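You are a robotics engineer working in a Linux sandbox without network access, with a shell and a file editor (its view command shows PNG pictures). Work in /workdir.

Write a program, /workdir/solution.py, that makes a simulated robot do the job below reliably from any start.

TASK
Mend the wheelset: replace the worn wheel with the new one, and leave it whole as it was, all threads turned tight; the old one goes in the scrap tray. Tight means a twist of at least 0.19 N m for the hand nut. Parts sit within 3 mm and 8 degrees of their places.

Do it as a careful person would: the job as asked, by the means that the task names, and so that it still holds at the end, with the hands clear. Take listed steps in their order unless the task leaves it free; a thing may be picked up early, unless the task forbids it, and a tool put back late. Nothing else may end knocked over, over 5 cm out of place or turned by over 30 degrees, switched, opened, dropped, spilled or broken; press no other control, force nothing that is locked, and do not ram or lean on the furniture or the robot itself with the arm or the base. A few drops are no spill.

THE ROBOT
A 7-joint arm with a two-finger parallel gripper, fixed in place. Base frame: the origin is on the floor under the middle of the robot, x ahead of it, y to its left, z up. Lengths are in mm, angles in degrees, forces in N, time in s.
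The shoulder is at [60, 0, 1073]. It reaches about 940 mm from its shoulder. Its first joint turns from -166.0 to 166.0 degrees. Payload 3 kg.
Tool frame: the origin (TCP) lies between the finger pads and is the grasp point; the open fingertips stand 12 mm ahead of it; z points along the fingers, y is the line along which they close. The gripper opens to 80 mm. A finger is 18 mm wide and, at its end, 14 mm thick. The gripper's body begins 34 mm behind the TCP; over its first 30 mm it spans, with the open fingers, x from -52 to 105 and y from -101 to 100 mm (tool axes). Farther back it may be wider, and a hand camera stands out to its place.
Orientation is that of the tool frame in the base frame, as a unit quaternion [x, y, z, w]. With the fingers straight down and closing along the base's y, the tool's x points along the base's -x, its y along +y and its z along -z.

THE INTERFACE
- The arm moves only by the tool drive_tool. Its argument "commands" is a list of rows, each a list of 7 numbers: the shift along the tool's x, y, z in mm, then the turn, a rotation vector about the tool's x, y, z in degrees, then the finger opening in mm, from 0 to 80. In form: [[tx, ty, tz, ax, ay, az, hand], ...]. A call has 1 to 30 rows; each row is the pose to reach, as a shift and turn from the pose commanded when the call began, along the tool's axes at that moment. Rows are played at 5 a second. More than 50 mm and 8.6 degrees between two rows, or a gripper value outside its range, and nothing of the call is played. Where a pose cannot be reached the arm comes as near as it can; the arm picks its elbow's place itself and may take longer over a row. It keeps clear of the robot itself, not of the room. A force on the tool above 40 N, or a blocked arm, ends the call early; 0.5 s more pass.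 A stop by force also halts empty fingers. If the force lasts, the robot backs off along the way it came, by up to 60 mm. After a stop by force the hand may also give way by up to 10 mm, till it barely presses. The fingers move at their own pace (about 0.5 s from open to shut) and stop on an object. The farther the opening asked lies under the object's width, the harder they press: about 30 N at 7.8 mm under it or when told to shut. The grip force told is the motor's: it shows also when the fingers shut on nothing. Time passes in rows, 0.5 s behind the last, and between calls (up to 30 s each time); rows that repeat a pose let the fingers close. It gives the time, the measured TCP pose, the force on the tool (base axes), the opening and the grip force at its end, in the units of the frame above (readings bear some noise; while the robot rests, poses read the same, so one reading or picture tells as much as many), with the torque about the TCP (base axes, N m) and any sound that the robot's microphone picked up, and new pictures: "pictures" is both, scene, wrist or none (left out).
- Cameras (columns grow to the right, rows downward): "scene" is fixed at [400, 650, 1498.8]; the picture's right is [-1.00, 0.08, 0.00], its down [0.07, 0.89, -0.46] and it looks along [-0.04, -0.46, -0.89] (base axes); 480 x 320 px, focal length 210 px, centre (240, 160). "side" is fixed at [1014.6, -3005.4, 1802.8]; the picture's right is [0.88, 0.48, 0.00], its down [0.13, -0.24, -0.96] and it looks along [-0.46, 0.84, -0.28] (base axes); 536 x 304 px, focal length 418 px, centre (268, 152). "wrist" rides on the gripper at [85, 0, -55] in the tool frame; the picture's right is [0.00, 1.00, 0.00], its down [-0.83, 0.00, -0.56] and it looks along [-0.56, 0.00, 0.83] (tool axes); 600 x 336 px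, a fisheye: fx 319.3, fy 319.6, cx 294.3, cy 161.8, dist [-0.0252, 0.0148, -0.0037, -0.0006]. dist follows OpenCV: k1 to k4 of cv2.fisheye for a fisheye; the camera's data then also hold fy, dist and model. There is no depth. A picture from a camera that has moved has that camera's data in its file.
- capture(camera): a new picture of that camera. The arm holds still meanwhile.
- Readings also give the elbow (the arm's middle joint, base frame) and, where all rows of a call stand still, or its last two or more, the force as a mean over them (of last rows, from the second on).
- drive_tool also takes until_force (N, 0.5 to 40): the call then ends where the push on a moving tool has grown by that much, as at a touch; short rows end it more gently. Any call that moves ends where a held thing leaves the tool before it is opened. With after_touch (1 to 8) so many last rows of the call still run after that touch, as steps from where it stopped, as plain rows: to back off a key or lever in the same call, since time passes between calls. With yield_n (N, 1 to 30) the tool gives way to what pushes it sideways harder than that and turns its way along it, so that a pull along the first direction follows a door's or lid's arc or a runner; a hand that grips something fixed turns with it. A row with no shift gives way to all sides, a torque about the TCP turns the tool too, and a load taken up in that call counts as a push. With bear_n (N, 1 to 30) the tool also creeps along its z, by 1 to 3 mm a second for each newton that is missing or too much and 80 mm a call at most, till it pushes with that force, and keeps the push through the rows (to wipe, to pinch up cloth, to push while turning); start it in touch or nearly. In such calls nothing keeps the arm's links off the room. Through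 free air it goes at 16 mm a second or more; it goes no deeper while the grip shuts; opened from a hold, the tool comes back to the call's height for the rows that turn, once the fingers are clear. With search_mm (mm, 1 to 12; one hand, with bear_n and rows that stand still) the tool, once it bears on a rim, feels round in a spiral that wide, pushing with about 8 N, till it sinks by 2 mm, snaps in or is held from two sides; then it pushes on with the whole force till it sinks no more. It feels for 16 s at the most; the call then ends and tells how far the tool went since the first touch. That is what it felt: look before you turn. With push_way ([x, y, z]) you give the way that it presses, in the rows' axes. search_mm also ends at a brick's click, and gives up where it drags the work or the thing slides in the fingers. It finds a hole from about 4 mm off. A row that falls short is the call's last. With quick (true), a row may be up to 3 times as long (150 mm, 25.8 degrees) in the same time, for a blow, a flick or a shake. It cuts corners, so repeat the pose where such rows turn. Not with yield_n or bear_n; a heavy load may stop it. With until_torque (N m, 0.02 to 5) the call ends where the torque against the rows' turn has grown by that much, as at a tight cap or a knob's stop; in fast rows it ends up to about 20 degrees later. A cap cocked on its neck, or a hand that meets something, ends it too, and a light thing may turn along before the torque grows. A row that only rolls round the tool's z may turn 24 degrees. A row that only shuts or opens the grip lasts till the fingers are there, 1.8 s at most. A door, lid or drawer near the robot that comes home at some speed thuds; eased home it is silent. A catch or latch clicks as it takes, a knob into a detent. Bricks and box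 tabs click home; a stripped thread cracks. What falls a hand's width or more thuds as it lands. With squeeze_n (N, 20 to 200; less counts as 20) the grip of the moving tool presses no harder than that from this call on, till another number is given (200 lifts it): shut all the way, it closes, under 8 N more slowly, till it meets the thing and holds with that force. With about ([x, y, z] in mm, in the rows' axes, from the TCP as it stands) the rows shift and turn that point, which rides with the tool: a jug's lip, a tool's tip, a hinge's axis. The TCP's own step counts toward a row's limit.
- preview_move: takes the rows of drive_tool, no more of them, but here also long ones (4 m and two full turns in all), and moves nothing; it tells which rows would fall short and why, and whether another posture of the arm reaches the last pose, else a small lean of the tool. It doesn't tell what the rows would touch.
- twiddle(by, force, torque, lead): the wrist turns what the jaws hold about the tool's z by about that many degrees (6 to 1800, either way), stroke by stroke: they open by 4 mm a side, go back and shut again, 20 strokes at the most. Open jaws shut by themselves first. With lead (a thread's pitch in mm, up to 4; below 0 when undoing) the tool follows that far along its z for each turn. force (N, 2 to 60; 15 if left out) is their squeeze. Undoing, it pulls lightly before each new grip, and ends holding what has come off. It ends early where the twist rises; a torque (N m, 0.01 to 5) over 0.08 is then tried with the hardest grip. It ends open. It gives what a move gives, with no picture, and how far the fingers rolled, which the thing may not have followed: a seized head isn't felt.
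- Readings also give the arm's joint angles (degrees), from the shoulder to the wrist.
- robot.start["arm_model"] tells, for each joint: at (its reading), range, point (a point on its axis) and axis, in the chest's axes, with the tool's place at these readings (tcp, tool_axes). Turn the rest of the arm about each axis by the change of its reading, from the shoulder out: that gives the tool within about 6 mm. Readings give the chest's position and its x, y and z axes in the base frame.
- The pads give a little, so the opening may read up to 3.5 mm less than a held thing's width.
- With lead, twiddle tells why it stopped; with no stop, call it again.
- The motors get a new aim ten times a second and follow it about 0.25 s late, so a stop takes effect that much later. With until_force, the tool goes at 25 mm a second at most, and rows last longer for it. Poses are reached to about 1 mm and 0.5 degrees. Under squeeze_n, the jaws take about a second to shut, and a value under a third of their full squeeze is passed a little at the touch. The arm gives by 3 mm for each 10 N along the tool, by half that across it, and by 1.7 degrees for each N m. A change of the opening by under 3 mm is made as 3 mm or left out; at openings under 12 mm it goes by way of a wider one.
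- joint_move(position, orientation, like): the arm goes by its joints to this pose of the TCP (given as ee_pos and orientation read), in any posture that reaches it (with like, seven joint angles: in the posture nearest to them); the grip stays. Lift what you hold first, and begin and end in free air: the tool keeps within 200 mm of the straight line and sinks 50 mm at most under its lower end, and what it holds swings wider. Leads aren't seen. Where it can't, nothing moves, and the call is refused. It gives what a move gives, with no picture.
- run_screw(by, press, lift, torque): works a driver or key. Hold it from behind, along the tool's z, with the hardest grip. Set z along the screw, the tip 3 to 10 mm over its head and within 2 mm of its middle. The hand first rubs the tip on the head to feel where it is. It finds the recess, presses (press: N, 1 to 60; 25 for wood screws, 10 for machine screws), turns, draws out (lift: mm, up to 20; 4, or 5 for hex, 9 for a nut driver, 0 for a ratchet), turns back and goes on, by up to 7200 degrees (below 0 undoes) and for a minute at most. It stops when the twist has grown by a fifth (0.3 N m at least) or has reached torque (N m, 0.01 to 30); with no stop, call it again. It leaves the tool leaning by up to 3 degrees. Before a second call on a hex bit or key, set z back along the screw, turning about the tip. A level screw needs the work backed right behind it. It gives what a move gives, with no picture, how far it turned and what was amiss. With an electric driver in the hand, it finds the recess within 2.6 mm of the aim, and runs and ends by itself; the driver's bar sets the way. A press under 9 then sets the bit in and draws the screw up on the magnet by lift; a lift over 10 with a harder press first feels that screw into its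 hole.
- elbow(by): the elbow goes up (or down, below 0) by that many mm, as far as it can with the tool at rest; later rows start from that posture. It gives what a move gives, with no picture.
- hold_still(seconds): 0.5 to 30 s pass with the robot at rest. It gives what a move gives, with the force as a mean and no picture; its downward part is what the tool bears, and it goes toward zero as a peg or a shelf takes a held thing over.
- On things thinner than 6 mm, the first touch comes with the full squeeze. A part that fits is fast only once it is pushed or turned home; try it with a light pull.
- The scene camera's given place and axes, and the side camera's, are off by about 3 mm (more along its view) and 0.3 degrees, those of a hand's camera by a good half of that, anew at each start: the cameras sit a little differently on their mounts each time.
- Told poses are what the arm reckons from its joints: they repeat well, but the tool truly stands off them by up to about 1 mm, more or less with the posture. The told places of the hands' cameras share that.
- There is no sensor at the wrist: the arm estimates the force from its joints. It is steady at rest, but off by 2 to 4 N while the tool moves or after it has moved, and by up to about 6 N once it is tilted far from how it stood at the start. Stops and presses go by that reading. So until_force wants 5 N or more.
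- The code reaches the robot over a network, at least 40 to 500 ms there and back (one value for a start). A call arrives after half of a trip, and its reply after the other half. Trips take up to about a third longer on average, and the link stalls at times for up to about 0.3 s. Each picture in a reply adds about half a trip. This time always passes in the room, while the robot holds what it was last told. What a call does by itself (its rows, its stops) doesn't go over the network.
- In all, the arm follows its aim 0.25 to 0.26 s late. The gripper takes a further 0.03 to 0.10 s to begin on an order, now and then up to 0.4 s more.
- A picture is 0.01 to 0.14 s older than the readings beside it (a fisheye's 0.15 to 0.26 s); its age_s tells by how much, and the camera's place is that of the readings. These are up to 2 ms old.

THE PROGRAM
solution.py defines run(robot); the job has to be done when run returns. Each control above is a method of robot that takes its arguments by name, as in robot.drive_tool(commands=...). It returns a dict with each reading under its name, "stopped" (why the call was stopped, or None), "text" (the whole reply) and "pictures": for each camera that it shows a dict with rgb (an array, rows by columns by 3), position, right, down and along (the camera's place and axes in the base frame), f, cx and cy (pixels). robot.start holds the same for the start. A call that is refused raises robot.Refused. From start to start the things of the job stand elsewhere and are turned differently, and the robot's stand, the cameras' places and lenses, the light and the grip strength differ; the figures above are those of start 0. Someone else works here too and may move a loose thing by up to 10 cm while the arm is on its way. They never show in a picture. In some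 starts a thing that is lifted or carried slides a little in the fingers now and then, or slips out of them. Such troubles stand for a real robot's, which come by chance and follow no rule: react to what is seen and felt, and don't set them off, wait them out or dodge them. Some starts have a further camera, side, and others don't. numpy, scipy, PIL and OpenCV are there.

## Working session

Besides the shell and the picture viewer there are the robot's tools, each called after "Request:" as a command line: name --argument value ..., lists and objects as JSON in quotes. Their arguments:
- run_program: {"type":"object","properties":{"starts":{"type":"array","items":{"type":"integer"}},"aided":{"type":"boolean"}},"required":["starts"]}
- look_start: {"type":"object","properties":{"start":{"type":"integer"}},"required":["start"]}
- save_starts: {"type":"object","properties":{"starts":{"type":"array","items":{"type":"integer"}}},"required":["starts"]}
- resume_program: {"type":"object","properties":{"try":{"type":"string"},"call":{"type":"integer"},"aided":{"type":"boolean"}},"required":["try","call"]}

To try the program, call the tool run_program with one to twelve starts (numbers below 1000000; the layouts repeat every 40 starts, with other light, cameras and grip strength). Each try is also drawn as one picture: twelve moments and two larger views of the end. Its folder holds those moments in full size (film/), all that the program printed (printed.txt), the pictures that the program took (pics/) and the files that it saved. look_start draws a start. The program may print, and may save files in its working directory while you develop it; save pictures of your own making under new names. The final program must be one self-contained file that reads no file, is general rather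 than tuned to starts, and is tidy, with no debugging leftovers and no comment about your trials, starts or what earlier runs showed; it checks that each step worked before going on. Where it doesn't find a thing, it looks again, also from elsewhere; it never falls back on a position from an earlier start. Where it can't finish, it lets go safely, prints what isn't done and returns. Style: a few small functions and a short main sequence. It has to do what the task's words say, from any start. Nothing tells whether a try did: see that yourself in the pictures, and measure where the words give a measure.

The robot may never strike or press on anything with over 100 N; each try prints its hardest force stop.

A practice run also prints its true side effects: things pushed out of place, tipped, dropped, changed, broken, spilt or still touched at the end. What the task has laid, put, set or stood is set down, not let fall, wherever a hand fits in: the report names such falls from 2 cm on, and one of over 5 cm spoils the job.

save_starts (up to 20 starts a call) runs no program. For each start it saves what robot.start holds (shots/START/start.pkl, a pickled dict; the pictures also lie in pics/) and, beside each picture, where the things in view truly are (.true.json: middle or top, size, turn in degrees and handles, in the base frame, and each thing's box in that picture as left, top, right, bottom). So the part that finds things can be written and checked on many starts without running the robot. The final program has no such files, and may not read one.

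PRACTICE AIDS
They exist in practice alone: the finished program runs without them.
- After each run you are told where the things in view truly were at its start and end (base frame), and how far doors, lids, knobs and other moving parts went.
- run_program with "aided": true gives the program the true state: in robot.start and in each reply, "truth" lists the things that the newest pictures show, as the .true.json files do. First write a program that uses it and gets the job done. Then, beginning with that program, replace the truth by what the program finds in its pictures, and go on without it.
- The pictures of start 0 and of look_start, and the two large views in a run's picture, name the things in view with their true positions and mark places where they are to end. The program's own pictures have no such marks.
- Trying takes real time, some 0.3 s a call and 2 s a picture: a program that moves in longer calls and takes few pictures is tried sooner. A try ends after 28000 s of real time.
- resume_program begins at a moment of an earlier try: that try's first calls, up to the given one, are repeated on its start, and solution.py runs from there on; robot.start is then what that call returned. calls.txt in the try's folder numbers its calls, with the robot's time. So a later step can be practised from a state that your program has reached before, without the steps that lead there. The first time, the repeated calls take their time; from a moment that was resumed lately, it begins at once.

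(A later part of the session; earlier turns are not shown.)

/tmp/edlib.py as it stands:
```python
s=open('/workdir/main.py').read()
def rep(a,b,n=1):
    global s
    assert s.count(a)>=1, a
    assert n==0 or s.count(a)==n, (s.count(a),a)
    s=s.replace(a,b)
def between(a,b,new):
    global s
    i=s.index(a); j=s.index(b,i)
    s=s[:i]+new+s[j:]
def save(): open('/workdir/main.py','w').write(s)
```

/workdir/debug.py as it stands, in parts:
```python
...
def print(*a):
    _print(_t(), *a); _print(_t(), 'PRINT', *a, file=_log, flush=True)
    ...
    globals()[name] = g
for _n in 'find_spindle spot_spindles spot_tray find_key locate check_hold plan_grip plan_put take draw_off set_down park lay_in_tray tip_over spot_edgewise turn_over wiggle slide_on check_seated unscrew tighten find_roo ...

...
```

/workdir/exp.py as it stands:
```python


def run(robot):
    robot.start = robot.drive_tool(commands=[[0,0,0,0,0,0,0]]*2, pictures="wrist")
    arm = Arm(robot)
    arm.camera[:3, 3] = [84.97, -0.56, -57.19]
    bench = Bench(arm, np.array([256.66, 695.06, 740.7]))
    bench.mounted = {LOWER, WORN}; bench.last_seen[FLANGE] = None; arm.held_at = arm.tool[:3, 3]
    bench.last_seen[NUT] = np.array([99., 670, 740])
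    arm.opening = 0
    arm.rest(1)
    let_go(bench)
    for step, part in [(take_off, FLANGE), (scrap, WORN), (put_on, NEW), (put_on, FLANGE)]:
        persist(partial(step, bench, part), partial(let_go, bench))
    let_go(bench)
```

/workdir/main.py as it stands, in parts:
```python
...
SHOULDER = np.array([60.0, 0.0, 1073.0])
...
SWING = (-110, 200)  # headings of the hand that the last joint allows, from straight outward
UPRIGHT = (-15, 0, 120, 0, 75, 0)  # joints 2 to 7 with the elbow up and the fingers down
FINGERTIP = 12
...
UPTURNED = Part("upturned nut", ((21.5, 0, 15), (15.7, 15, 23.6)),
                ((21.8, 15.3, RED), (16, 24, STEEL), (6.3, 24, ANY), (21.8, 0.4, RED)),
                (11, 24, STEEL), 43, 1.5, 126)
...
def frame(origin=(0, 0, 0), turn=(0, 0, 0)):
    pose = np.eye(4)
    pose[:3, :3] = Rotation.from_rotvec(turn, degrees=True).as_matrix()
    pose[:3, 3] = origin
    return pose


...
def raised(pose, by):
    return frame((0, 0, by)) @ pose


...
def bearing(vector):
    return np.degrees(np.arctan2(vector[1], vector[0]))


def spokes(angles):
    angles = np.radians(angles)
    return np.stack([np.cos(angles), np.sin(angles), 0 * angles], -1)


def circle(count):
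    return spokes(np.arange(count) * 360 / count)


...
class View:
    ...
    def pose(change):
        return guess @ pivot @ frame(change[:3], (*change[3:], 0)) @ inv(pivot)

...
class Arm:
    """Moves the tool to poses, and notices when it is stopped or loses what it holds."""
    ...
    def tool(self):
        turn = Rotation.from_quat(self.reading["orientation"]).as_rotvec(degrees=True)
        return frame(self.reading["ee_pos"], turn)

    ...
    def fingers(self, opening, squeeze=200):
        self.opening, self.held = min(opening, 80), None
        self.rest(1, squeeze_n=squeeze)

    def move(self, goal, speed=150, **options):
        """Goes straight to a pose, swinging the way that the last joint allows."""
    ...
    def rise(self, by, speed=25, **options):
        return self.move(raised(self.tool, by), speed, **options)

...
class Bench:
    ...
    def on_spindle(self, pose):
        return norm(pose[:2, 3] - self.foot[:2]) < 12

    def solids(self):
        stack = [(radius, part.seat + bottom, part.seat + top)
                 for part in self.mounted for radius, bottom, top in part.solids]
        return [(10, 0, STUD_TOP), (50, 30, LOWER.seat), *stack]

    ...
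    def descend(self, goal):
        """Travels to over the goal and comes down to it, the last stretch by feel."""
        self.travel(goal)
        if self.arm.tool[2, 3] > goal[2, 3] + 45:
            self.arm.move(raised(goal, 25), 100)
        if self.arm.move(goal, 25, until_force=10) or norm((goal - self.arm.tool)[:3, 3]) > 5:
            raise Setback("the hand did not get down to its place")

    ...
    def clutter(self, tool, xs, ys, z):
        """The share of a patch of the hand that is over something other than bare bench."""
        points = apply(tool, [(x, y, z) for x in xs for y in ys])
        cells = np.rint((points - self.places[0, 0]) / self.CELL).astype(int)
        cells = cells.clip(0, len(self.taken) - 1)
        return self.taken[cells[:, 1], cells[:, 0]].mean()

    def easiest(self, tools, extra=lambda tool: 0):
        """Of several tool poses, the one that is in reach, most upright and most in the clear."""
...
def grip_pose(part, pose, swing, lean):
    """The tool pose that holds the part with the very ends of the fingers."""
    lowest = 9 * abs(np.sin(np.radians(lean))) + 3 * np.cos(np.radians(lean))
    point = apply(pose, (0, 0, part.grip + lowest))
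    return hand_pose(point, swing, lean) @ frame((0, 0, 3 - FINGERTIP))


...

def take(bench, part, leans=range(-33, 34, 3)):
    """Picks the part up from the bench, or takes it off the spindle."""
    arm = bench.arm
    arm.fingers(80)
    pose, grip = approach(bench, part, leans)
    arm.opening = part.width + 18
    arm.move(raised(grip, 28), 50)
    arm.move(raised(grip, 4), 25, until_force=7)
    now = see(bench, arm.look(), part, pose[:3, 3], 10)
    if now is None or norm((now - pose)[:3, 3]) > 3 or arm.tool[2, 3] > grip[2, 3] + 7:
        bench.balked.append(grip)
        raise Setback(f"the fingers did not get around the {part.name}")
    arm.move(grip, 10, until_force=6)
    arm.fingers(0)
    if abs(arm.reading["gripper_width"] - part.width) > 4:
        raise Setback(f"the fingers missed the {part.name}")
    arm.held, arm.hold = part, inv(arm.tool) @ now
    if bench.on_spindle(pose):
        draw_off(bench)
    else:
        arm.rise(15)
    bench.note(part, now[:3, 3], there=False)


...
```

View /workdir/v/a.png

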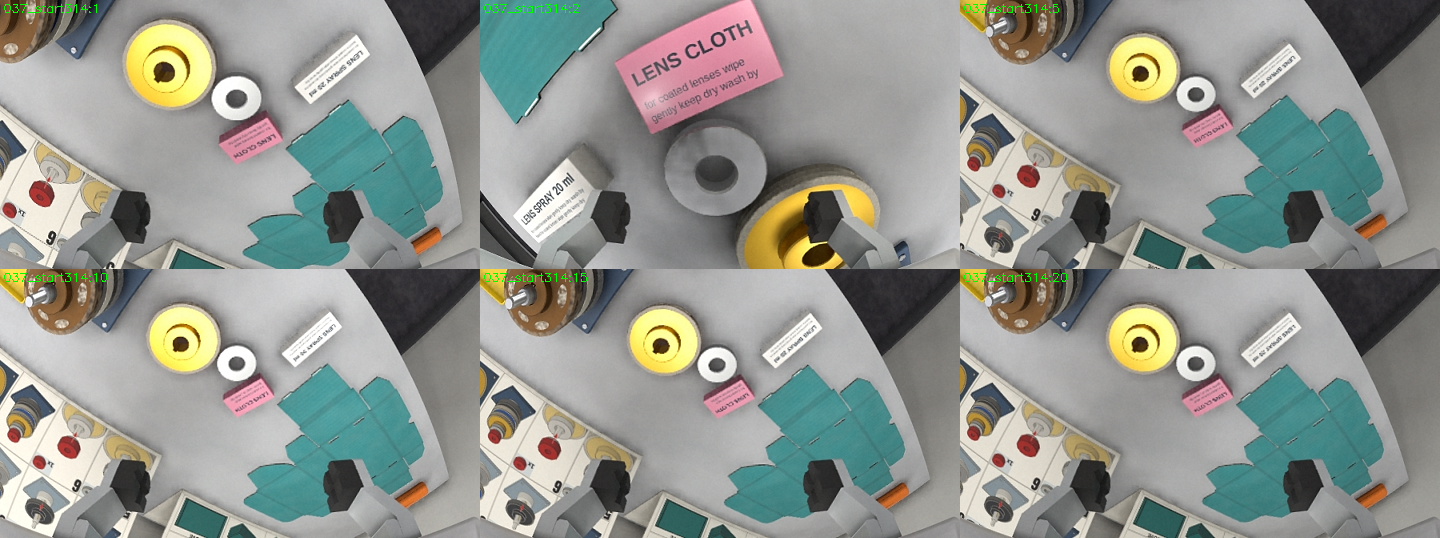

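```bash
cd /workdir && python3 - <<'E'
exec(open('/tmp/edlib.py').read())
rep('''def take(bench, part, leans=range(-33, 34, 3)):''','''def draw_clear(bench, part, pose):
    """Sets the shut fingers on a part that lies too cramped to grip, and draws it clear."""
    def crowding(way):
        ahead = frame(pose[:3, 3], (0, 0, bearing(way)))
        return (bench.clutter(ahead, radius + np.arange(5, 50, 5), radius * np.linspace(-1, 1), 0)
                + 0.1 * way @ spokes(bearing(pose[:3, 3] - SHOULDER)))

    arm, radius, on_top = bench.arm, part.solids[0][0], replace(part, grip=part.solids[-1][2])
    tools = [grip_pose(on_top, pose, swing, lean) for swing in range(*SWING, 10) for lean in LEANS]
    arm.rise(30, 60)
    arm.fingers(0)
    bench.descend(raised(bench.easiest(tools), 8))
    if arm.rise(-20, 10, until_force=6):
        arm.rise(-2)
        arm.move(frame(30 * min(circle(24), key=crowding)) @ arm.tool, 20, until_force=12)


def take(bench, part, leans=LEANS):''')
rep('''    if now is None or norm((now - pose)[:3, 3]) > 3 or arm.tool[2, 3] > grip[2, 3] + 7:
        bench.balked.append(grip)
''','''    if now is None or norm((now - pose)[:3, 3]) > 3 or arm.tool[2, 3] > grip[2, 3] + 7:
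        if any(norm((grip - old)[:3, 3]) < 15 for old in bench.balked):
            if not bench.on_spindle(pose):
                draw_clear(bench, part, pose)
        bench.balked.append(grip)
''')
rep('''        if any(norm((grip - old)[:3, 3]) < 15 for old in bench.balked):
            if not bench.on_spindle(pose):
                draw_clear(bench, part, pose)
''','''        again = any(norm((grip - old)[:3, 3]) < 15 for old in bench.balked)
        if again and not bench.on_spindle(pose):
            draw_clear(bench, part, pose)
''')
rep('''UPRIGHT = (-15,''','''LEANS = range(-33, 34, 3)  # of the hand about the jaws' line, for reach or for room
UPRIGHT = (-15,''')
save()
E
cat main.py debug.py exp.py > solution.py
```

```text
(no output)
```

Request:
resume_program --try "034_start314" --call 121

```text
start 314: the program ran to its end; ended at 525 s after 194 calls; force stops 0; side effects: none; picture: runs/038_start314/film.png
truly, at the start (base frame, mm): roughing wheel middle [257.0, 695.0, 784.0], turned -45.0 degrees; polishing wheel middle [257.0, 695.0, 812.0], turned -45.0 degrees; new wheel middle [145.0, 796.0, 754.0], turned 133.0 degrees; clamp flange middle [257.0, 695.0, 859.0], turned -45.0 degrees; hand nut middle [257.0, 695.0, 878.0], turned -45.0 degrees; worn wheel middle [257.0, 695.0, 840.0], turned -45.0 degrees; scrap tray top [400.0, 616.0, 744.0], turned 135.0 degrees
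truly, at the end (base frame, mm): roughing wheel middle [257.0, 695.0, 784.0], turned -45.0 degrees; polishing wheel middle [257.0, 695.0, 812.0], turned -45.0 degrees; new wheel middle [256.0, 695.0, 840.0], turned -45.0 degrees; clamp flange middle [257.0, 695.0, 859.0], turned -67.0 degrees; hand nut middle [99.0, 670.0, 752.0], turned 110.0 degrees; worn wheel middle [397.0, 614.0, 758.0], turned 15.0 degrees; scrap tray top [400.0, 616.0, 744.0], turned 135.0 degrees
truly, parts that move: teal mailer right inner wall turns from 90 (shut) to 0 (open) degrees: 0 at the start, 0 to 0 on the way, 0 at the end; teal mailer right wall top turns from 90 (shut) to 0 (open) degrees: 0 at the start, 0 to 0 on the way, 0 at the end; teal mailer right outer wall turns from 90 (shut) to 0 (open) degrees: -0 at the start, -0 to -0 on the way, -0 at the end; teal mailer right front ear turns from 90 (shut) to 0 (open) degrees: -0 at the start, -0 to -0 on the way, -0 at the end; teal mailer right back ear turns from 90 (shut) to 0 (open) degrees: 0 at the start, 0 to 0 on the way, 0 at the end; teal mailer right lid wing turns from 90 (shut) to 0 (open) degrees: 0 at the start, 0 to 0 on the way, 0 at the end; teal mailer back wall turns from 90 (shut) to 0 (open) degrees: -0 at the start, -0 to -0 on the way, -0 at the end; teal mailer front wall turns from 90 (shut) to 0 (open) degrees: 0 at the start, 0 to 0 on the way, 0 at the end
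 227.0 setback: the fingers did not get around the clamp flange
 275.6 setback: the fingers did not get around the clamp flange
 307.3 setback: the fingers did not get around the clamp flange
```

```bash
cd /workdir && grep "PLAN" runs/038_start314/log.txt | head -5; awk '$1>260 && $1<276' runs/038_start314/log.txt | sed 's/ j \[[^]]*\]//; s/ Tz [^ ]*//' | cut -c1-150
```

```text
 211.1   PLAN [ 77.33 834.11 754.23] swing 195 tilt 15.0
 244.9   PLAN [ 77.38 834.3  754.22] swing 195 tilt 15.0
 292.9   PLAN [ 62.56 811.79 753.36] swing 140 tilt 9.0
 323.7   PLAN [ 63.81 811.63 753.22] swing 40 tilt 9.0
 339.9   PLAN [ 22.24 725.29 754.66] swing 157 tilt 8.9
 260.6 #32 rows 2 {'pictures': 'wrist'} p [76.9, 834.5, 770.2] sw 195.1 tilt 14.9 F [0.9, 0.5, 1.0] w 71.8 g 0.6 
 260.6   VIEW 9
 260.6   MEASURE clamp flange  [0.73] [ 76.05 836.19 740.17] tilt 0.2 x 0.0 
 261.9 #33 rows 3 {} p [77.1, 833.6, 799.3] sw 195.1 tilt 14.9 F [0.5, -1.1, -0.4] w 71.8 g 0.1 
 263.1 #34 rows 1 {'squeeze_n': 200} p [76.6, 833.8, 799.8] sw 195.1 tilt 14.9 F [0.4, 0.2, 1.0] w 0.0 g 28.4 
 265.1 #35 rows 7 {} p [77.1, 834.0, 935.8] sw 195.1 tilt 14.9 F [0.0, -1.4, -0.9] w 0.0 g 27.8 
 266.9 #36 rows 6 {} p [74.2, 834.0, 935.8] sw 160.0 tilt 14.9 F [0.6, 0.2, 0.8] w 0.0 g 28.0 
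 268.9 #37 rows 7 {} p [75.9, 834.2, 798.7] sw 159.8 tilt 15.3 F [1.4, 0.3, 1.1] w 0.0 g 28.0 
 270.7 #38 rows 6 {'until_force': 10} p [75.2, 833.5, 771.9] sw 160.1 tilt 14.6 F [0.7, 0.0, -0.5] w 0.0 g 28.0 
 272.6 #39 rows 11 {'until_force': 6} p [74.7, 834.2, 766.2] sw 160.1 tilt 14.6 F [-0.3, 0.2, -0.5] w 0.0 g 27.8 ['stopped in row 7: the force on the 
 273.4 #40 rows 1 {} p [75.2, 833.8, 766.2] sw 160.1 tilt 14.6 F [-0.8, -0.9, 2.3] w 0.0 g 27.4 
 275.6 #41 rows 8 {'until_force': 12} p [60.0, 808.1, 766.1] sw 158.9 tilt 14.8 F [2.0, 2.5, 1.7] w 0.0 g 28.2 
 275.6 PRINT setback: the fingers did not get around the clamp flange
 275.6 >> let_go
```

```bash
cd /workdir && cp main.py main_v8.py && cat drop.py
```

```text
# ======== practice: lets go of the held part at random moments
_rng = np.random.default_rng()
_play2 = Arm.play
_drops = {}
def play2(self, rows, **o):
    rows = np.array(rows, float)
    moving = self.held and not o and norm(rows[-1][:3]) > 14 and self.held is not UPTURNED
    if moving and _drops.get(self.held.name, 0) < 2:
        hit = np.flatnonzero(_rng.random(len(rows)) < (0.09 if self.held is NUT else 0.04))
        if len(hit):
            k = hit[0]; part = self.held
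            _drops[part.name] = _drops.get(part.name, 0) + 1
            self.reading = self.robot.drive_tool(commands=[[*map(float, r), float(0 if i < k else part.width + 8)] for i, r in enumerate(rows[:k + 2])])
            print('DROP', part.name, self.reading['ee_pos'])
            return _play2(self, np.zeros((3, 6)))
    return _play2(self, rows, **o)
Arm.play = play2
```

```bash
cd /workdir && cat > drop.py <<'E'

# ======== practice: lets go of the held part at random moments while it is carried across
_rng = np.random.default_rng()
_play2 = Arm.play
_drops = {}
def play2(self, rows, **o):
    rows = np.array(rows, float)
    moving = self.held and not o and norm((self.tool[:3, :3] @ rows[-1][:3])[:2]) > 60 and self.held is not UPTURNED
    if moving and self.held.name not in _drops and _rng.random() < 0.6:
        k = _rng.integers(len(rows)); part = self.held
        _drops[part.name] = 1
        self.reading = self.robot.drive_tool(commands=[[*map(float, r), float(0 if i < k else part.width + 8)] for i, r in enumerate(rows[:k + 2])])
        print('DROP', part.name, self.reading['ee_pos'])
        return _play2(self, np.zeros((3, 6)))
    return _play2(self, rows, **o)
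Arm.play = play2
E
sed -i "s/ set_down park lay_in_tray/ draw_clear set_down park lay_in_tray/" debug.py; cat main.py debug.py drop.py > solution.py
```

```text
(no output)
```

Request:
run_program --starts '[302,304,306,311,315,318,321,327,329,332]' --aided true

```text
start 302: the program ran to its end; ended at 1034 s after 553 calls; force stops 0; side effects: ws worn was dropped, not set down; picture: runs/039_start302/film.png
truly, at the start (base frame, mm): roughing wheel middle [433.0, 518.0, 784.0], turned -45.0 degrees; polishing wheel middle [433.0, 518.0, 812.0], turned -45.0 degrees; new wheel middle [506.0, 601.0, 754.0], turned 85.0 degrees; clamp flange middle [433.0, 518.0, 859.0], turned -45.0 degrees; hand nut middle [433.0, 518.0, 878.0], turned -45.0 degrees; worn wheel middle [433.0, 518.0, 840.0], turned -45.0 degrees; scrap tray top [576.0, 439.0, 744.0], turned 135.0 degrees
truly, at the end (base frame, mm): roughing wheel middle [433.0, 518.0, 784.0], turned -45.0 degrees; polishing wheel middle [433.0, 519.0, 812.0], turned -45.0 degrees; new wheel middle [506.0, 601.0, 754.0], turned 85.0 degrees; clamp flange middle [340.0, 648.0, 746.0], turned -121.0 degrees; hand nut middle [278.0, 556.0, 752.0], turned 100.0 degrees; worn wheel middle [622.0, 406.0, 759.0], turned 83.0 degrees; scrap tray top [608.0, 401.0, 744.0], turned 133.0 degrees
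truly, parts that move: teal mailer right inner wall turns from 90 (shut) to 0 (open) degrees: 0 at the start, 0 to 0 on the way, 0 at the end; teal mailer right wall top turns from 90 (shut) to 0 (open) degrees: 0 at the start, 0 to 0 on the way, 0 at the end; teal mailer right outer wall turns from 90 (shut) to 0 (open) degrees: -0 at the start, -0 to -0 on the way, -0 at the end; teal mailer right front ear turns from 90 (shut) to 0 (open) degrees: -0 at the start, -0 to -0 on the way, -0 at the end; teal mailer right back ear turns from 90 (shut) to 0 (open) degrees: 0 at the start, 0 to 0 on the way, 0 at the end; teal mailer right lid wing turns from 90 (shut) to 0 (open) degrees: 0 at the start, 0 to 0 on the way, 0 at the end
 265.9 DROP worn wheel [502.8, 478.0, 934.3]
 267.6 setback: the worn wheel slipped out of the fingers
 394.3 setback: the worn wheel does not stay where it was seen
 520.9 setback: the worn wheel does not stay where it was seen
 647.0 setback: the worn wheel does not stay where it was seen
 772.2 setback: the worn wheel does not stay where it was seen
 897.2 setback: the worn wheel does not stay where it was seen
1022.5 setback: the worn wheel does not stay where it was seen
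1029.7 stopped: too many setbacks; not done: scrap the worn wheel, put on the new wheel, put on the clamp flange, put on the hand nut

start 304: the program ran to its end; ended at 739 s after 422 calls; force stops 0; side effects: ws worn was dropped, not set down; picture: runs/039_start304/film.png
truly, at the start (base frame, mm): roughing wheel middle [723.0, 210.0, 784.0], turned -90.0 degrees; polishing wheel middle [723.0, 210.0, 812.0], turned -90.0 degrees; new wheel middle [739.0, 360.0, 754.0], turned -20.0 degrees; clamp flange middle [723.0, 210.0, 859.0], turned -90.0 degrees; hand nut middle [723.0, 210.0, 878.0], turned -90.0 degrees; worn wheel middle [723.0, 210.0, 840.0], turned -90.0 degrees; scrap tray top [768.0, 53.0, 744.0], turned 90.0 degrees
truly, at the end (base frame, mm): roughing wheel middle [723.0, 210.0, 784.0], turned -90.0 degrees; polishing wheel middle [723.0, 211.0, 812.0], turned -90.0 degrees; new wheel middle [723.0, 211.0, 840.0], turned -90.0 degrees; clamp flange middle [723.0, 211.0, 859.0], turned 99.0 degrees; hand nut middle [723.0, 210.0, 878.0], turned 91.0 degrees; worn wheel middle [759.0, 48.0, 758.0], turned -70.0 degrees; scrap tray top [761.0, 49.0, 744.0], turned 96.0 degrees
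truly, parts that move: teal mailer right inner wall turns from 90 (shut) to 0 (open) degrees: 0 at the start, 0 to 0 on the way, 0 at the end; teal mailer right wall top turns from 90 (shut) to 0 (open) degrees: 0 at the start, 0 to 0 on the way, 0 at the end; teal mailer right outer wall turns from 90 (shut) to 0 (open) degrees: -0 at the start, -0 to -0 on the way, -0 at the end; teal mailer right front ear turns from 90 (shut) to 0 (open) degrees: -0 at the start, -0 to -0 on the way, -0 at the end; teal mailer right back ear turns from 90 (shut) to 0 (open) degrees: 0 at the start, 0 to 0 on the way, 0 at the end; teal mailer right lid wing turns from 90 (shut) to 0 (open) degrees: 0 at the start, 0 to 0 on the way, 0 at the end; teal mailer front wall turns from 90 (shut) to 0 (open) degrees: 0 at the start, 0 to 0 on the way, 0 at the end; teal mailer back wall turns from 90 (shut) to 0 (open) degrees: -0 at the start, -0 to -0 on the way, -0 at the end
 205.7 DROP clamp flange [652.4, 295.9, 936.2]
 207.4 setback: the clamp flange slipped out of the fingers
 287.9 DROP worn wheel [751.5, 106.4, 936.0]
 289.4 setback: the worn wheel slipped out of the fingers
 386.7 DROP new wheel [734.5, 310.7, 935.5]
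 388.4 setback: the new wheel slipped out of the fingers
 523.8 DROP hand nut [723.9, 210.5, 936.2]
 525.4 setback: the hand nut slipped out of the fingers
 733.3 the wheel set is mended

start 306: the program ran to its end; ended at 692 s after 360 calls; force stops 0; side effects: none; picture: runs/039_start306/film.png
truly, at the start (base frame, mm): roughing wheel middle [433.0, 589.0, 784.0], turned -45.0 degrees; polishing wheel middle [433.0, 589.0, 812.0], turned -45.0 degrees; new wheel middle [330.0, 715.0, 754.0], turned -116.0 degrees; clamp flange middle [433.0, 589.0, 859.0], turned -45.0 degrees; hand nut middle [433.0, 589.0, 878.0], turned -45.0 degrees; worn wheel middle [433.0, 589.0, 840.0], turned -45.0 degrees; scrap tray top [576.0, 510.0, 744.0], turned 135.0 degrees; battery middle [666.0, 348.0, 768.0], turned -45.0 degrees; battery middle [691.0, 323.0, 768.0], turned -45.0 degrees; target lamp middle [716.0, 298.0, 756.0], turned -45.0 degrees; marker pin middle [738.0, 276.0, 757.0], turned -45.0 degrees; parts stand middle [721.0, 293.0, 748.0], turned -45.0 degrees; marker pin middle [759.0, 255.0, 757.0], turned -45.0 degrees; marker pin middle [781.0, 233.0, 757.0], turned -45.0 degrees; lens stop middle [716.0, 404.0, 762.0], turned -45.0 degrees; axis wheel middle [772.0, 355.0, 746.0], turned -45.0 degrees
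truly, at the end (base frame, mm): roughing wheel middle [433.0, 589.0, 784.0], turned -45.0 degrees; polishing wheel middle [434.0, 589.0, 812.0], turned -45.0 degrees; new wheel middle [434.0, 589.0, 840.0], turned -46.0 degrees; clamp flange middle [434.0, 589.0, 859.0], turned -76.0 degrees; hand nut middle [433.0, 589.0, 878.0], turned -92.0 degrees; worn wheel middle [571.0, 509.0, 758.0], turned 10.0 degrees; scrap tray top [576.0, 510.0, 744.0], turned 135.0 degrees
truly, parts that move: teal mailer right inner wall turns from 90 (shut) to 0 (open) degrees: 0 at the start, 0 to 0 on the way, 0 at the end; teal mailer right wall top turns from 90 (shut) to 0 (open) degrees: 0 at the start, 0 to 0 on the way, 0 at the end; teal mailer right outer wall turns from 90 (shut) to 0 (open) degrees: -0 at the start, -0 to -0 on the way, -0 at the end; teal mailer right back ear turns from 90 (shut) to 0 (open) degrees: 0 at the start, 0 to 0 on the way, 0 at the end; teal mailer right front ear turns from 90 (shut) to 0 (open) degrees: -0 at the start, -0 to -0 on the way, -0 at the end; teal mailer right lid wing turns from 90 (shut) to 0 (open) degrees: 0 at the start, 0 to 0 on the way, 0 at the end
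 194.3 DROP hand nut [318.5, 612.1, 935.4]
 196.2 setback: the hand nut slipped out of the fingers
 283.2 DROP clamp flange [267.1, 601.3, 935.4]
 285.1 setback: the clamp flange slipped out of the fingers
 684.5 the wheel set is mended

start 311: the program ran to its end; ended at 956 s after 451 calls; force stops 0; side effects: none; picture: runs/039_start311/film.png
truly, at the start (base frame, mm): roughing wheel middle [390.0, 623.0, 784.0], turned 0.0 degrees; polishing wheel middle [390.0, 623.0, 812.0], turned 0.0 degrees; new wheel middle [231.0, 660.0, 754.0], turned -158.0 degrees; clamp flange middle [390.0, 623.0, 859.0], turned 0.0 degrees; hand nut middle [390.0, 623.0, 878.0], turned 0.0 degrees; worn wheel middle [390.0, 623.0, 840.0], turned 0.0 degrees; scrap tray top [547.0, 668.0, 744.0], turned -180.0 degrees
truly, at the end (base frame, mm): roughing wheel middle [390.0, 623.0, 784.0], turned 0.0 degrees; polishing wheel middle [391.0, 623.0, 812.0], turned 0.0 degrees; new wheel middle [205.0, 712.0, 787.0], turned 19.0 degrees; clamp flange middle [448.0, 473.0, 746.0], turned 80.0 degrees; hand nut middle [350.0, 469.0, 752.0], turned 135.0 degrees; worn wheel middle [546.0, 665.0, 758.0], turned 101.0 degrees; scrap tray top [547.0, 668.0, 744.0], turned 180.0 degrees; spray carton middle [120.0, 498.0, 751.0], turned 90.0 degrees
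truly, parts that move: teal mailer right inner wall turns from 90 (shut) to 0 (open) degrees: 0 at the start, 0 to 0 on the way, 0 at the end; teal mailer right wall top turns from 90 (shut) to 0 (open) degrees: 0 at the start, 0 to 0 on the way, 0 at the end; teal mailer right lid wing turns from 90 (shut) to 0 (open) degrees: 0 at the start, 0 to 0 on the way, 0 at the end; teal mailer right back ear turns from 90 (shut) to 0 (open) degrees: 0 at the start, 0 to 0 on the way, 0 at the end; teal mailer right outer wall turns from 90 (shut) to 0 (open) degrees: -0 at the start, -0 to -0 on the way, -0 at the end; teal mailer right front ear turns from 90 (shut) to 0 (open) degrees: -0 at the start, -0 to -0 on the way, -0 at the end
 179.7 DROP hand nut [422.9, 581.2, 935.4]
 181.5 setback: the hand nut slipped out of the fingers
 574.6 DROP new wheel [390.4, 623.8, 935.4]
 576.3 setback: the new wheel slipped out of the fingers
 638.9 setback: the new wheel was not found
 703.1 setback: the new wheel was not found
 763.0 setback: the new wheel was not found
 825.1 setback: the new wheel was not found
 885.1 setback: the new wheel was not found
 946.1 setback: the new wheel was not found
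 950.9 stopped: too many setbacks; not done: put on the new wheel, put on the clamp flange, put on the hand nut

start 315: the program ran to its end; ended at 626 s after 379 calls; force stops 0; side effects: none; picture: runs/039_start315/film.png
truly, at the start (base frame, mm): roughing wheel middle [695.0, -257.0, 784.0], turned -135.0 degrees; polishing wheel middle [695.0, -257.0, 812.0], turned -135.0 degrees; new wheel middle [879.0, -198.0, 754.0], turned -141.0 degrees; clamp flange middle [695.0, -257.0, 859.0], turned -135.0 degrees; hand nut middle [695.0, -257.0, 878.0], turned -135.0 degrees; worn wheel middle [695.0, -257.0, 840.0], turned -135.0 degrees; scrap tray top [616.0, -400.0, 744.0], turned 45.0 degrees; battery middle [429.0, -514.0, 768.0], turned -135.0 degrees; battery middle [454.0, -489.0, 768.0], turned -135.0 degrees; marker pin middle [382.0, -562.0, 757.0], turned -135.0 degrees; target lamp middle [404.0, -539.0, 756.0], turned -135.0 degrees; marker pin middle [361.0, -583.0, 757.0], turned -135.0 degrees; marker pin middle [339.0, -604.0, 757.0], turned -135.0 degrees; parts stand middle [399.0, -545.0, 748.0], turned -135.0 degrees; lens stop middle [510.0, -539.0, 762.0], turned -135.0 degrees; battery cover middle [401.0, -641.0, 751.0], turned -135.0 degrees
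truly, at the end (base frame, mm): roughing wheel middle [695.0, -257.0, 784.0], turned -135.0 degrees; polishing wheel middle [695.0, -257.0, 812.0], turned -135.0 degrees; new wheel middle [695.0, -257.0, 840.0], turned -134.0 degrees; clamp flange middle [695.0, -256.0, 859.0], turned -151.0 degrees; hand nut middle [695.0, -257.0, 878.0], turned 42.0 degrees; worn wheel middle [613.0, -399.0, 758.0], turned 165.0 degrees; scrap tray top [616.0, -400.0, 744.0], turned 45.0 degrees
truly, parts that move: teal mailer right inner wall turns from 90 (shut) to 0 (open) degrees: 0 at the start, 0 to 0 on the way, 0 at the end; teal mailer right wall top turns from 90 (shut) to 0 (open) degrees: 0 at the start, 0 to 0 on the way, 0 at the end; teal mailer right outer wall turns from 90 (shut) to 0 (open) degrees: -0 at the start, -0 to -0 on the way, -0 at the end; teal mailer right front ear turns from 90 (shut) to 0 (open) degrees: -0 at the start, -0 to -0 on the way, -0 at the end; teal mailer right back ear turns from 90 (shut) to 0 (open) degrees: 0 at the start, 0 to 0 on the way, 0 at the end; teal mailer right lid wing turns from 90 (shut) to 0 (open) degrees: 0 at the start, 0 to 0 on the way, 0 at the end
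 152.9 DROP hand nut [687.3, -96.4, 934.7]
 154.2 setback: the hand nut slipped out of the fingers
 344.5 setback: the new wheel needs another grip
 618.3 the wheel set is mended

start 318: the program ran to its end; ended at 1511 s after 667 calls; force stops 0; side effects: ws scrap was pushed out of place; ws worn was dropped, not set down; ws flange was dropped, not set down; ws nut was dropped, not set down; ws bevel was dropped, not set down; picture: runs/039_start318/film.png
truly, at the start (base frame, mm): roughing wheel middle [623.0, 310.0, 784.0], turned -90.0 degrees; polishing wheel middle [623.0, 310.0, 812.0], turned -90.0 degrees; new wheel middle [735.0, 456.0, 754.0], turned -110.0 degrees; clamp flange middle [623.0, 310.0, 859.0], turned -90.0 degrees; hand nut middle [623.0, 310.0, 878.0], turned -90.0 degrees; worn wheel middle [623.0, 310.0, 840.0], turned -90.0 degrees; scrap tray top [668.0, 153.0, 744.0], turned 90.0 degrees; battery middle [617.0, -25.0, 768.0], turned -90.0 degrees; battery middle [617.0, -60.0, 768.0], turned -90.0 degrees; target lamp middle [617.0, -95.0, 756.0], turned -90.0 degrees; marker pin middle [617.0, -127.0, 757.0], turned -90.0 degrees; parts stand middle [617.0, -103.0, 748.0], turned -90.0 degrees; marker pin middle [617.0, -157.0, 757.0], turned -90.0 degrees; lens stop middle [692.0, -20.0, 762.0], turned -90.0 degrees; marker pin middle [617.0, -187.0, 757.0], turned -90.0 degrees; axis wheel middle [697.0, -95.0, 746.0], turned -90.0 degrees
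truly, at the end (base frame, mm): roughing wheel middle [623.0, 311.0, 784.0], turned -90.0 degrees; polishing wheel middle [623.0, 310.0, 812.0], turned -90.0 degrees; new wheel middle [673.0, 429.0, 754.0], turned 151.0 degrees; clamp flange middle [484.0, 468.0, 746.0], turned -108.0 degrees; hand nut middle [589.0, 466.0, 752.0], turned -126.0 degrees; worn wheel middle [645.0, 106.0, 758.0], turned 49.0 degrees; scrap tray top [647.0, 106.0, 744.0], turned 90.0 degrees
truly, parts that move: teal mailer right inner wall turns from 90 (shut) to 0 (open) degrees: 0 at the start, 0 to 0 on the way, 0 at the end; teal mailer right wall top turns from 90 (shut) to 0 (open) degrees: 0 at the start, 0 to 0 on the way, 0 at the end; teal mailer right outer wall turns from 90 (shut) to 0 (open) degrees: -0 at the start, -0 to -0 on the way, -0 at the end; teal mailer right front ear turns from 90 (shut) to 0 (open) degrees: -0 at the start, -0 to -0 on the way, -0 at the end; teal mailer right back ear turns from 90 (shut) to 0 (open) degrees: 0 at the start, 0 to 0 on the way, 0 at the end; teal mailer right lid wing turns from 90 (shut) to 0 (open) degrees: 0 at the start, 0 to 0 on the way, 0 at the end; teal mailer front wall turns from 90 (shut) to 0 (open) degrees: 0 at the start, 0 to 0 on the way, 0 at the end
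 169.7 DROP hand nut [497.1, 410.5, 934.1]
 171.4 setback: the hand nut slipped out of the fingers
 251.1 DROP clamp flange [498.4, 357.3, 935.8]
 252.9 setback: the clamp flange slipped out of the fingers
 335.8 DROP worn wheel [655.2, 194.1, 936.3]
 337.7 setback: the worn wheel slipped out of the fingers
 369.5 setback: the fingers did not get around the worn wheel
 471.4 DROP new wheel [637.8, 330.1, 936.0]
 473.1 setback: the new wheel slipped out of the fingers
 644.4 setback: the new wheel does not stay where it was seen
 815.2 setback: the new wheel does not stay where it was seen
 987.0 setback: the new wheel does not stay where it was seen
1156.2 setback: the new wheel does not stay where it was seen
1326.7 setback: the new wheel does not stay where it was seen
1496.8 setback: the new wheel does not stay where it was seen
1507.0 stopped: too many setbacks; not done: put on the new wheel, put on the clamp flange, put on the hand nut

start 321: the program ran to its end; ended at 571 s after 301 calls; force stops 0; side effects: none; picture: runs/039_start321/film.png
truly, at the start (base frame, mm): roughing wheel middle [589.0, -363.0, 784.0], turned -135.0 degrees; polishing wheel middle [589.0, -363.0, 812.0], turned -135.0 degrees; new wheel middle [725.0, -268.0, 754.0], turned 159.0 degrees; clamp flange middle [589.0, -363.0, 859.0], turned -135.0 degrees; hand nut middle [589.0, -363.0, 878.0], turned -135.0 degrees; worn wheel middle [589.0, -363.0, 840.0], turned -135.0 degrees; scrap tray top [510.0, -506.0, 744.0], turned 45.0 degrees
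truly, at the end (base frame, mm): roughing wheel middle [589.0, -363.0, 784.0], turned -135.0 degrees; polishing wheel middle [589.0, -363.0, 812.0], turned -135.0 degrees; new wheel middle [725.0, -268.0, 754.0], turned 159.0 degrees; clamp flange middle [583.0, -282.0, 754.0], turned 45.0 degrees; hand nut middle [511.0, -224.0, 752.0], turned -16.0 degrees; worn wheel middle [589.0, -363.0, 840.0], turned -135.0 degrees; scrap tray top [510.0, -506.0, 744.0], turned 45.0 degrees
truly, parts that move: teal mailer right inner wall turns from 90 (shut) to 0 (open) degrees: 0 at the start, 0 to 0 on the way, 0 at the end; teal mailer right wall top turns from 90 (shut) to 0 (open) degrees: 0 at the start, 0 to 0 on the way, 0 at the end; teal mailer right outer wall turns from 90 (shut) to 0 (open) degrees: -0 at the start, -0 to -0 on the way, -0 at the end; teal mailer right back ear turns from 90 (shut) to 0 (open) degrees: 0 at the start, 0 to 0 on the way, 0 at the end; teal mailer right front ear turns from 90 (shut) to 0 (open) degrees: -0 at the start, -0 to -0 on the way, -0 at the end; teal mailer right lid wing turns from 90 (shut) to 0 (open) degrees: 0 at the start, 0 to 0 on the way, 0 at the end
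 166.9 DROP hand nut [599.7, -313.2, 935.4]
 168.6 setback: the hand nut slipped out of the fingers
 438.9 DROP clamp flange [606.4, -225.9, 935.3]
 440.4 setback: the clamp flange slipped out of the fingers
 472.4 setback: the hand has no room or reach there
 489.0 setback: the hand has no room or reach there
 521.9 setback: the hand has no room or reach there
 538.1 setback: the hand has no room or reach there
 550.4 setback: the hand has no room or reach there
 562.6 setback: the hand has no room or reach there
 567.0 stopped: too many setbacks; not done: take off the clamp flange, scrap the worn wheel, put on the new wheel, put on the clamp flange, put on the hand nut

start 327: the program ran to its end; ended at 788 s after 483 calls; force stops 0; side effects: lm wheel was pushed out of place; picture: runs/039_start327/film.png
truly, at the start (base frame, mm): roughing wheel middle [160.0, -723.0, 784.0], turned 180.0 degrees; polishing wheel middle [160.0, -723.0, 812.0], turned -180.0 degrees; new wheel middle [317.0, -624.0, 754.0], turned 74.0 degrees; clamp flange middle [160.0, -723.0, 859.0], turned 180.0 degrees; hand nut middle [160.0, -723.0, 878.0], turned 180.0 degrees; worn wheel middle [160.0, -723.0, 840.0], turned -180.0 degrees; scrap tray top [3.0, -768.0, 744.0], turned 0.0 degrees
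truly, at the end (base frame, mm): roughing wheel middle [160.0, -723.0, 784.0], turned -180.0 degrees; polishing wheel middle [160.0, -723.0, 812.0], turned -180.0 degrees; new wheel middle [160.0, -724.0, 840.0], turned -179.0 degrees; clamp flange middle [-23.0, -680.0, 756.0], turned -117.0 degrees; hand nut middle [288.0, -733.0, 752.0], turned -99.0 degrees; worn wheel middle [3.0, -768.0, 758.0], turned 132.0 degrees; scrap tray top [3.0, -768.0, 744.0], turned 0.0 degrees; axis wheel middle [160.0, -724.0, 859.0], turned -175.0 degrees
truly, parts that move: teal mailer right inner wall turns from 90 (shut) to 0 (open) degrees: 0 at the start, 0 to 0 on the way, 0 at the end; teal mailer right wall top turns from 90 (shut) to 0 (open) degrees: 0 at the start, 0 to 0 on the way, 0 at the end; teal mailer right outer wall turns from 90 (shut) to 0 (open) degrees: -0 at the start, -0 to -0 on the way, -0 at the end; teal mailer right back ear turns from 90 (shut) to 0 (open) degrees: 0 at the start, 0 to 0 on the way, 0 at the end; teal mailer right lid wing turns from 90 (shut) to 0 (open) degrees: 0 at the start, 0 to 0 on the way, 0 at the end; teal mailer back wall turns from 90 (shut) to 0 (open) degrees: -0 at the start, -0 to -0 on the way, -0 at the end; teal mailer lid turns from 90 (shut) to 0 (open) degrees: -0 at the start, -0 to -0 on the way, -0 at the end; teal mailer right front ear turns from 90 (shut) to 0 (open) degrees: -0 at the start, -0 to -0 on the way, -0 at the end
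 242.2 DROP worn wheel [128.6, -731.5, 936.4]
 243.7 setback: the worn wheel slipped out of the fingers
 328.0 setback: the new wheel slipped out of the fingers
 468.3 DROP clamp flange [160.4, -723.1, 936.8]
 469.8 setback: the clamp flange slipped out of the fingers
 557.2 setback: the clamp flange needs another grip
 558.7 while letting go: the clamp flange slipped out of the fingers
 590.7 setback: the fingers did not get around the clamp flange
 626.9 setback: the clamp flange needs another grip
 691.5 setback: the clamp flange is not seated
 731.8 setback: the clamp flange is not seated
 778.4 setback: the clamp flange is not seated
 784.1 stopped: too many setbacks; not done: put on the clamp flange, put on the hand nut

start 329: the program ran to its end; ended at 633 s after 340 calls; force stops 0; side effects: none; picture: runs/039_start329/film.png
truly, at the start (base frame, mm): roughing wheel middle [440.0, 573.0, 784.0], turned 0.0 degrees; polishing wheel middle [440.0, 573.0, 812.0], turned 0.0 degrees; new wheel middle [285.0, 633.0, 754.0], turned -27.0 degrees; clamp flange middle [440.0, 573.0, 859.0], turned 0.0 degrees; hand nut middle [440.0, 573.0, 878.0], turned 0.0 degrees; worn wheel middle [440.0, 573.0, 840.0], turned 0.0 degrees; scrap tray top [597.0, 618.0, 744.0], turned 180.0 degrees; spray carton middle [170.0, 448.0, 751.0], turned 90.0 degrees; cloth carton middle [172.0, 568.0, 749.0], turned 90.0 degrees; teal mailer right inner wall middle [84.0, 505.0, 741.0], turned to 0.0 degrees (shut 90.0, open 0.0); teal mailer right wall top middle [50.0, 505.0, 741.0], turned to 0.0 degrees (shut 90.0, open 0.0); teal mailer right outer wall middle [15.0, 505.0, 741.0], turned to -0.0 degrees (shut 90.0, open 0.0); teal mailer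 right front ear middle [5.0, 418.0, 741.0], turned to -0.0 degrees (shut 90.0, open 0.0); teal mailer right back ear middle [5.0, 592.0, 741.0], turned to 0.0 degrees (shut 90.0, open 0.0)
truly, at the end (base frame, mm): roughing wheel middle [440.0, 573.0, 784.0], turned 0.0 degrees; polishing wheel middle [440.0, 573.0, 812.0], turned 0.0 degrees; new wheel middle [285.0, 633.0, 754.0], turned -27.0 degrees; clamp flange middle [440.0, 573.0, 859.0], turned 0.0 degrees; hand nut middle [476.0, 489.0, 759.0], turned -8.0 degrees; worn wheel middle [440.0, 573.0, 840.0], turned 0.0 degrees; scrap tray top [597.0, 618.0, 744.0], turned 180.0 degrees; spray carton middle [170.0, 448.0, 751.0], turned 90.0 degrees
truly, parts that move: teal mailer right inner wall turns from 90 (shut) to 0 (open) degrees: 0 at the start, 0 to 0 on the way, 0 at the end; teal mailer right wall top turns from 90 (shut) to 0 (open) degrees: 0 at the start, 0 to 0 on the way, 0 at the end; teal mailer right outer wall turns from 90 (shut) to 0 (open) degrees: -0 at the start, -0 to -0 on the way, -0 at the end; teal mailer right front ear turns from 90 (shut) to 0 (open) degrees: -0 at the start, -0 to -0 on the way, -0 at the end; teal mailer right back ear turns from 90 (shut) to 0 (open) degrees: 0 at the start, 0 to 0 on the way, 0 at the end; teal mailer right lid wing turns from 90 (shut) to 0 (open) degrees: 0 at the start, 0 to 0 on the way, 0 at the end
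 151.2 DROP hand nut [472.1, 524.3, 937.0]
 153.3 setback: the hand nut slipped out of the fingers
 294.8 setback: the hand nut was not found
 360.0 setback: the hand has no room or reach there
 428.4 setback: the hand has no room or reach there
 497.6 setback: the hand has no room or reach there
 560.7 setback: the hand has no room or reach there
 625.7 setback: the hand has no room or reach there
 629.0 stopped: too many setbacks; not done: take off the hand nut, take off the clamp flange, scrap the worn wheel, put on the new wheel, put on the clamp flange, put on the hand nut

start 332: the program ran to its end; ended at 733 s after 428 calls; force stops 0; side effects: ws worn was dropped, not set down; ws bevel was dropped, not set down; ws nut was dropped, not set down; ws flange was dropped, not set down; picture: runs/039_start332/film.png
truly, at the start (base frame, mm): roughing wheel middle [423.0, 510.0, 784.0], turned -90.0 degrees; polishing wheel middle [423.0, 510.0, 812.0], turned -90.0 degrees; new wheel middle [464.0, 668.0, 754.0], turned -65.0 degrees; clamp flange middle [423.0, 510.0, 859.0], turned -90.0 degrees; hand nut middle [423.0, 510.0, 878.0], turned -90.0 degrees; worn wheel middle [423.0, 510.0, 840.0], turned -90.0 degrees; scrap tray top [468.0, 353.0, 744.0], turned 90.0 degrees
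truly, at the end (base frame, mm): roughing wheel middle [423.0, 510.0, 784.0], turned -89.0 degrees; polishing wheel middle [423.0, 511.0, 812.0], turned -89.0 degrees; new wheel middle [423.0, 510.0, 840.0], turned -89.0 degrees; clamp flange middle [423.0, 510.0, 859.0], turned 179.0 degrees; hand nut middle [423.0, 510.0, 878.0], turned 125.0 degrees; worn wheel middle [466.0, 349.0, 758.0], turned -61.0 degrees; scrap tray top [468.0, 353.0, 744.0], turned 90.0 degrees; scrap tray middle [468.0, 353.0, 750.0], turned -90.0 degrees; battery middle [417.0, 175.0, 768.0], turned -90.0 degrees
truly, parts that move: teal mailer right inner wall turns from 90 (shut) to 0 (open) degrees: 0 at the start, 0 to 0 on the way, 0 at the end; teal mailer right wall top turns from 90 (shut) to 0 (open) degrees: 0 at the start, 0 to 0 on the way, 0 at the end; teal mailer right outer wall turns from 90 (shut) to 0 (open) degrees: -0 at the start, -0 to -0 on the way, -0 at the end; teal mailer right front ear turns from 90 (shut) to 0 (open) degrees: -0 at the start, -0 to -0 on the way, -0 at the end; teal mailer right back ear turns from 90 (shut) to 0 (open) degrees: 0 at the start, 0 to 0 on the way, 0 at the end; teal mailer right lid wing turns from 90 (shut) to 0 (open) degrees: 0 at the start, 0 to 0 on the way, 0 at the end
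 207.4 DROP clamp flange [369.7, 579.6, 935.8]
 209.3 setback: the clamp flange slipped out of the fingers
 295.6 DROP worn wheel [466.6, 352.9, 935.0]
 297.3 setback: the worn wheel slipped out of the fingers
 395.4 DROP new wheel [435.6, 561.8, 934.8]
 397.0 setback: the new wheel slipped out of the fingers
 542.0 DROP hand nut [344.6, 529.7, 935.7]
 543.5 setback: the hand nut slipped out of the fingers
 726.8 the wheel set is mended
```

```bash
cd /workdir; for r in 327:469:540 321:440:473 329:153:360; do IFS=: read n a b <<< $r; echo == $n; awk -v a=$a -v b=$b '$1>a && $1<b' runs/039_start$n/log.txt | grep "VIEW\|MEAS.*tilt [0-9.]* x\|PLAN\|>> tip\|edgewise" | sed 's/  */ /g; s/\[[0-9., ]*\] \[/[/' | cut -c1-130 | tr '\n' ';' | sed 's/ [0-9.]* VIEW//g'; echo; done
```

```text
== 327
 57; 478.5 MEASURE clamp flange [ -28.16 -685.04 745.27] tilt 19.4 x -0.4 TRUE [-23.0, -680.0, 756.0] tilt 156 key 153.0 ERR [-4.92 -3; 58; 482.9 MEASURE clamp flange [ -24.69 -680.81 746.44] tilt 0.2 x -0.0 TRUE [-23.0, -680.0, 756.0] tilt 156 key 153.0 ERR [-1.69 -0.; 59; 60; 493.0 MEASURE clamp flange [ -30.24 -674.29 740.86] tilt 20.7 x -0.1 TRUE [-23.0, -680.0, 756.0] tilt 156 key 153.0 ERR [-7.17 7.; 61; 498.4 MEASURE clamp flange [ -23.26 -680.13 747.03] tilt 20.5 x 1.4 TRUE [-23.0, -680.0, 756.0] tilt 156 key 153.0 ERR [-0.13 1.9; 62; 507.5 MEASURE clamp flange [ -36.11 -680.38 742.9 ] tilt 20.9 x -0.6 TRUE [-23.0, -680.0, 756.0] tilt 156 key 153.0 ERR [-12.88 1; 63; 512.9 MEASURE clamp flange [ -25.34 -682.11 748.48] tilt 21.3 x 0.0 TRUE [-23.0, -680.0, 756.0] tilt 156 key 153.0 ERR [-2.35 0.0; 64; 65; 66; 527.2 MEASURE clamp flange [ -27.2 -687.12 747.45] tilt 22.9 x -0.7 TRUE [-23.0, -680.0, 756.0] tilt 156 key 153.0 ERR [-3.84 -4.; 67; 531.3 MEASURE clamp flange [ -24.54 -680.13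 747.95] tilt 0.1 x 0.0 TRUE [-23.0, -680.0, 756.0] tilt 156 key 153.0 ERR [-1.54 -0.1; 68; 533.6 MEASURE clamp flange [-246.72 -796.19 743.26] tilt 3.6 x -0.1 TRUE [-23.0, -680.0, 756.0] tilt 156 key 153.0 ERR [-223.45 -; 69; 538.3 MEASURE clamp flange [-245.59 -793.42 748.4 ] tilt 1.7 x -0.0 TRUE [-23.0, -680.0, 756.0] tilt 156 key 153.0 ERR [-222.51 -; 538.3 PLAN [-242.46 -791.19 763.82] swing 145 tilt 24.0;
== 321
 51; 450.3 MEASURE clamp flange [ 585.81 -286.42 741.95] tilt 18.9 x 1.6 TRUE [583.0, -282.0, 754.0] tilt 162 key -45.0 ERR [ 1.51 -2.; 52; 454.2 MEASURE clamp flange [ 582.76 -281.92 741.89] tilt 0.2 x 0.0 TRUE [583.0, -282.0, 754.0] tilt 162 key -45.0 ERR [-0.26 0.09; 53; 458.6 MEASURE clamp flange [ 583.91 -282.43 742.57] tilt 15.8 x 1.6 TRUE [583.0, -282.0, 754.0] tilt 162 key -45.0 ERR [ 0.16 1.0; 54; 55; 468.4 MEASURE clamp flange [ 579.31 -283.71 741.33] tilt 16.3 x 0.6 TRUE [583.0, -282.0, 754.0] tilt 162 key -45.0 ERR [-4.14 -0.; 56; 472.4 MEASURE clamp flange [ 581.87 -283.17 745.19] tilt 15.5 x 1.2 TRUE [583.0, -282.0, 754.0] tilt 162 key -45.0 ERR [-1.67 0.3;
== 329
 12; 13; 14; 173.5 MEASURE hand nut [431.67 460.75 741.66] tilt 13.7 x 0.4 TRUE [423.0, 462.0, 759.0] tilt 55 key -157.0 ERR [ 8. 1.52 -5.68] ; 15; 16; 17; 18; 195.2 MEASURE hand nut [350.1 835.08 746.31] tilt 17.3 x -0.2 TRUE [423.0, 462.0, 759.0] tilt 55 key -157.0 ERR [-71.2 376.22 -1.; 19; 20; 202.5 MEASURE hand nut [382.11 838.32 746. ] tilt 15.3 x 1.6 TRUE [423.0, 462.0, 759.0] tilt 55 key -157.0 ERR [-42.37 379.12 -1.; 21; 207.3 MEASURE hand nut [380.84 825.24 755.67] tilt 21.3 x 0.7 TRUE [423.0, 462.0, 759.0] tilt 55 key -157.0 ERR [-44.35 367. 7.85; 22; 23; 24; 217.7 >> tip_over; 25; 26; 222.8 >> spot_edgewise; 222.8 -> spot_edgewise [[ 0.91 -0.41 0. 424.45]; 27; 28; 243.1 MEASURE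 hand nut [476.39 481.64 746.79] tilt 27.5 x -2.3 TRUE [476.0, 489.0, 759.0] tilt 55 key -98.0 ERR [ 1.82 -2.01 -1.5; 29; 30; 31; 32; 33; 270.0 MEASURE hand nut [349.37 835.2 746.5 ] tilt 17.2 x 0.7 TRUE [476.0, 489.0, 759.0] tilt 55 key -98.0 ERR [-124.94 349.33 -1.; 34; 35; 278.2 MEASURE hand nut [382.73 839.46 745.03] tilt 16.2 x 0.3 TRUE [476.0, 489.0, 759.0] tilt 55 key -98.0 ERR [-95.13 353.25 -2.; 36; 283.4 MEASURE hand nut [381.01 825.58 755.02] tilt 21.0 x 0.6 TRUE [476.0, 489.0, 759.0] tilt 55 key -98.0 ERR [-97.16 340.3 7.22; 37; 38; 39; 40; 41; 42; 43; 44; 45; 329.8 MEASURE hand nut [349.28 834.62 745.68] tilt 17.4 x -0.2 TRUE [476.0, 489.0, 759.0] tilt 55 key -98.0 ERR [-125.03 348.8 -1; 46; 47; 337.7 MEASURE hand nut [382.05 838.02 745.32] tilt 16.5 x 0.3 TRUE [476.0, 489.0, 759.0] tilt 55 key -98.0 ERR [-95.79 351.87 -2.; 48; 343.0 MEASURE hand nut [379.89 824.49 756.45] tilt 21.3 x 0.6 TRUE [476.0, 489.0, 759.0] tilt 55 key -98.0 ERR [-98.22 339.29 8.6; 49; 50; 51; 354.6 >> tip_over; 52;
```

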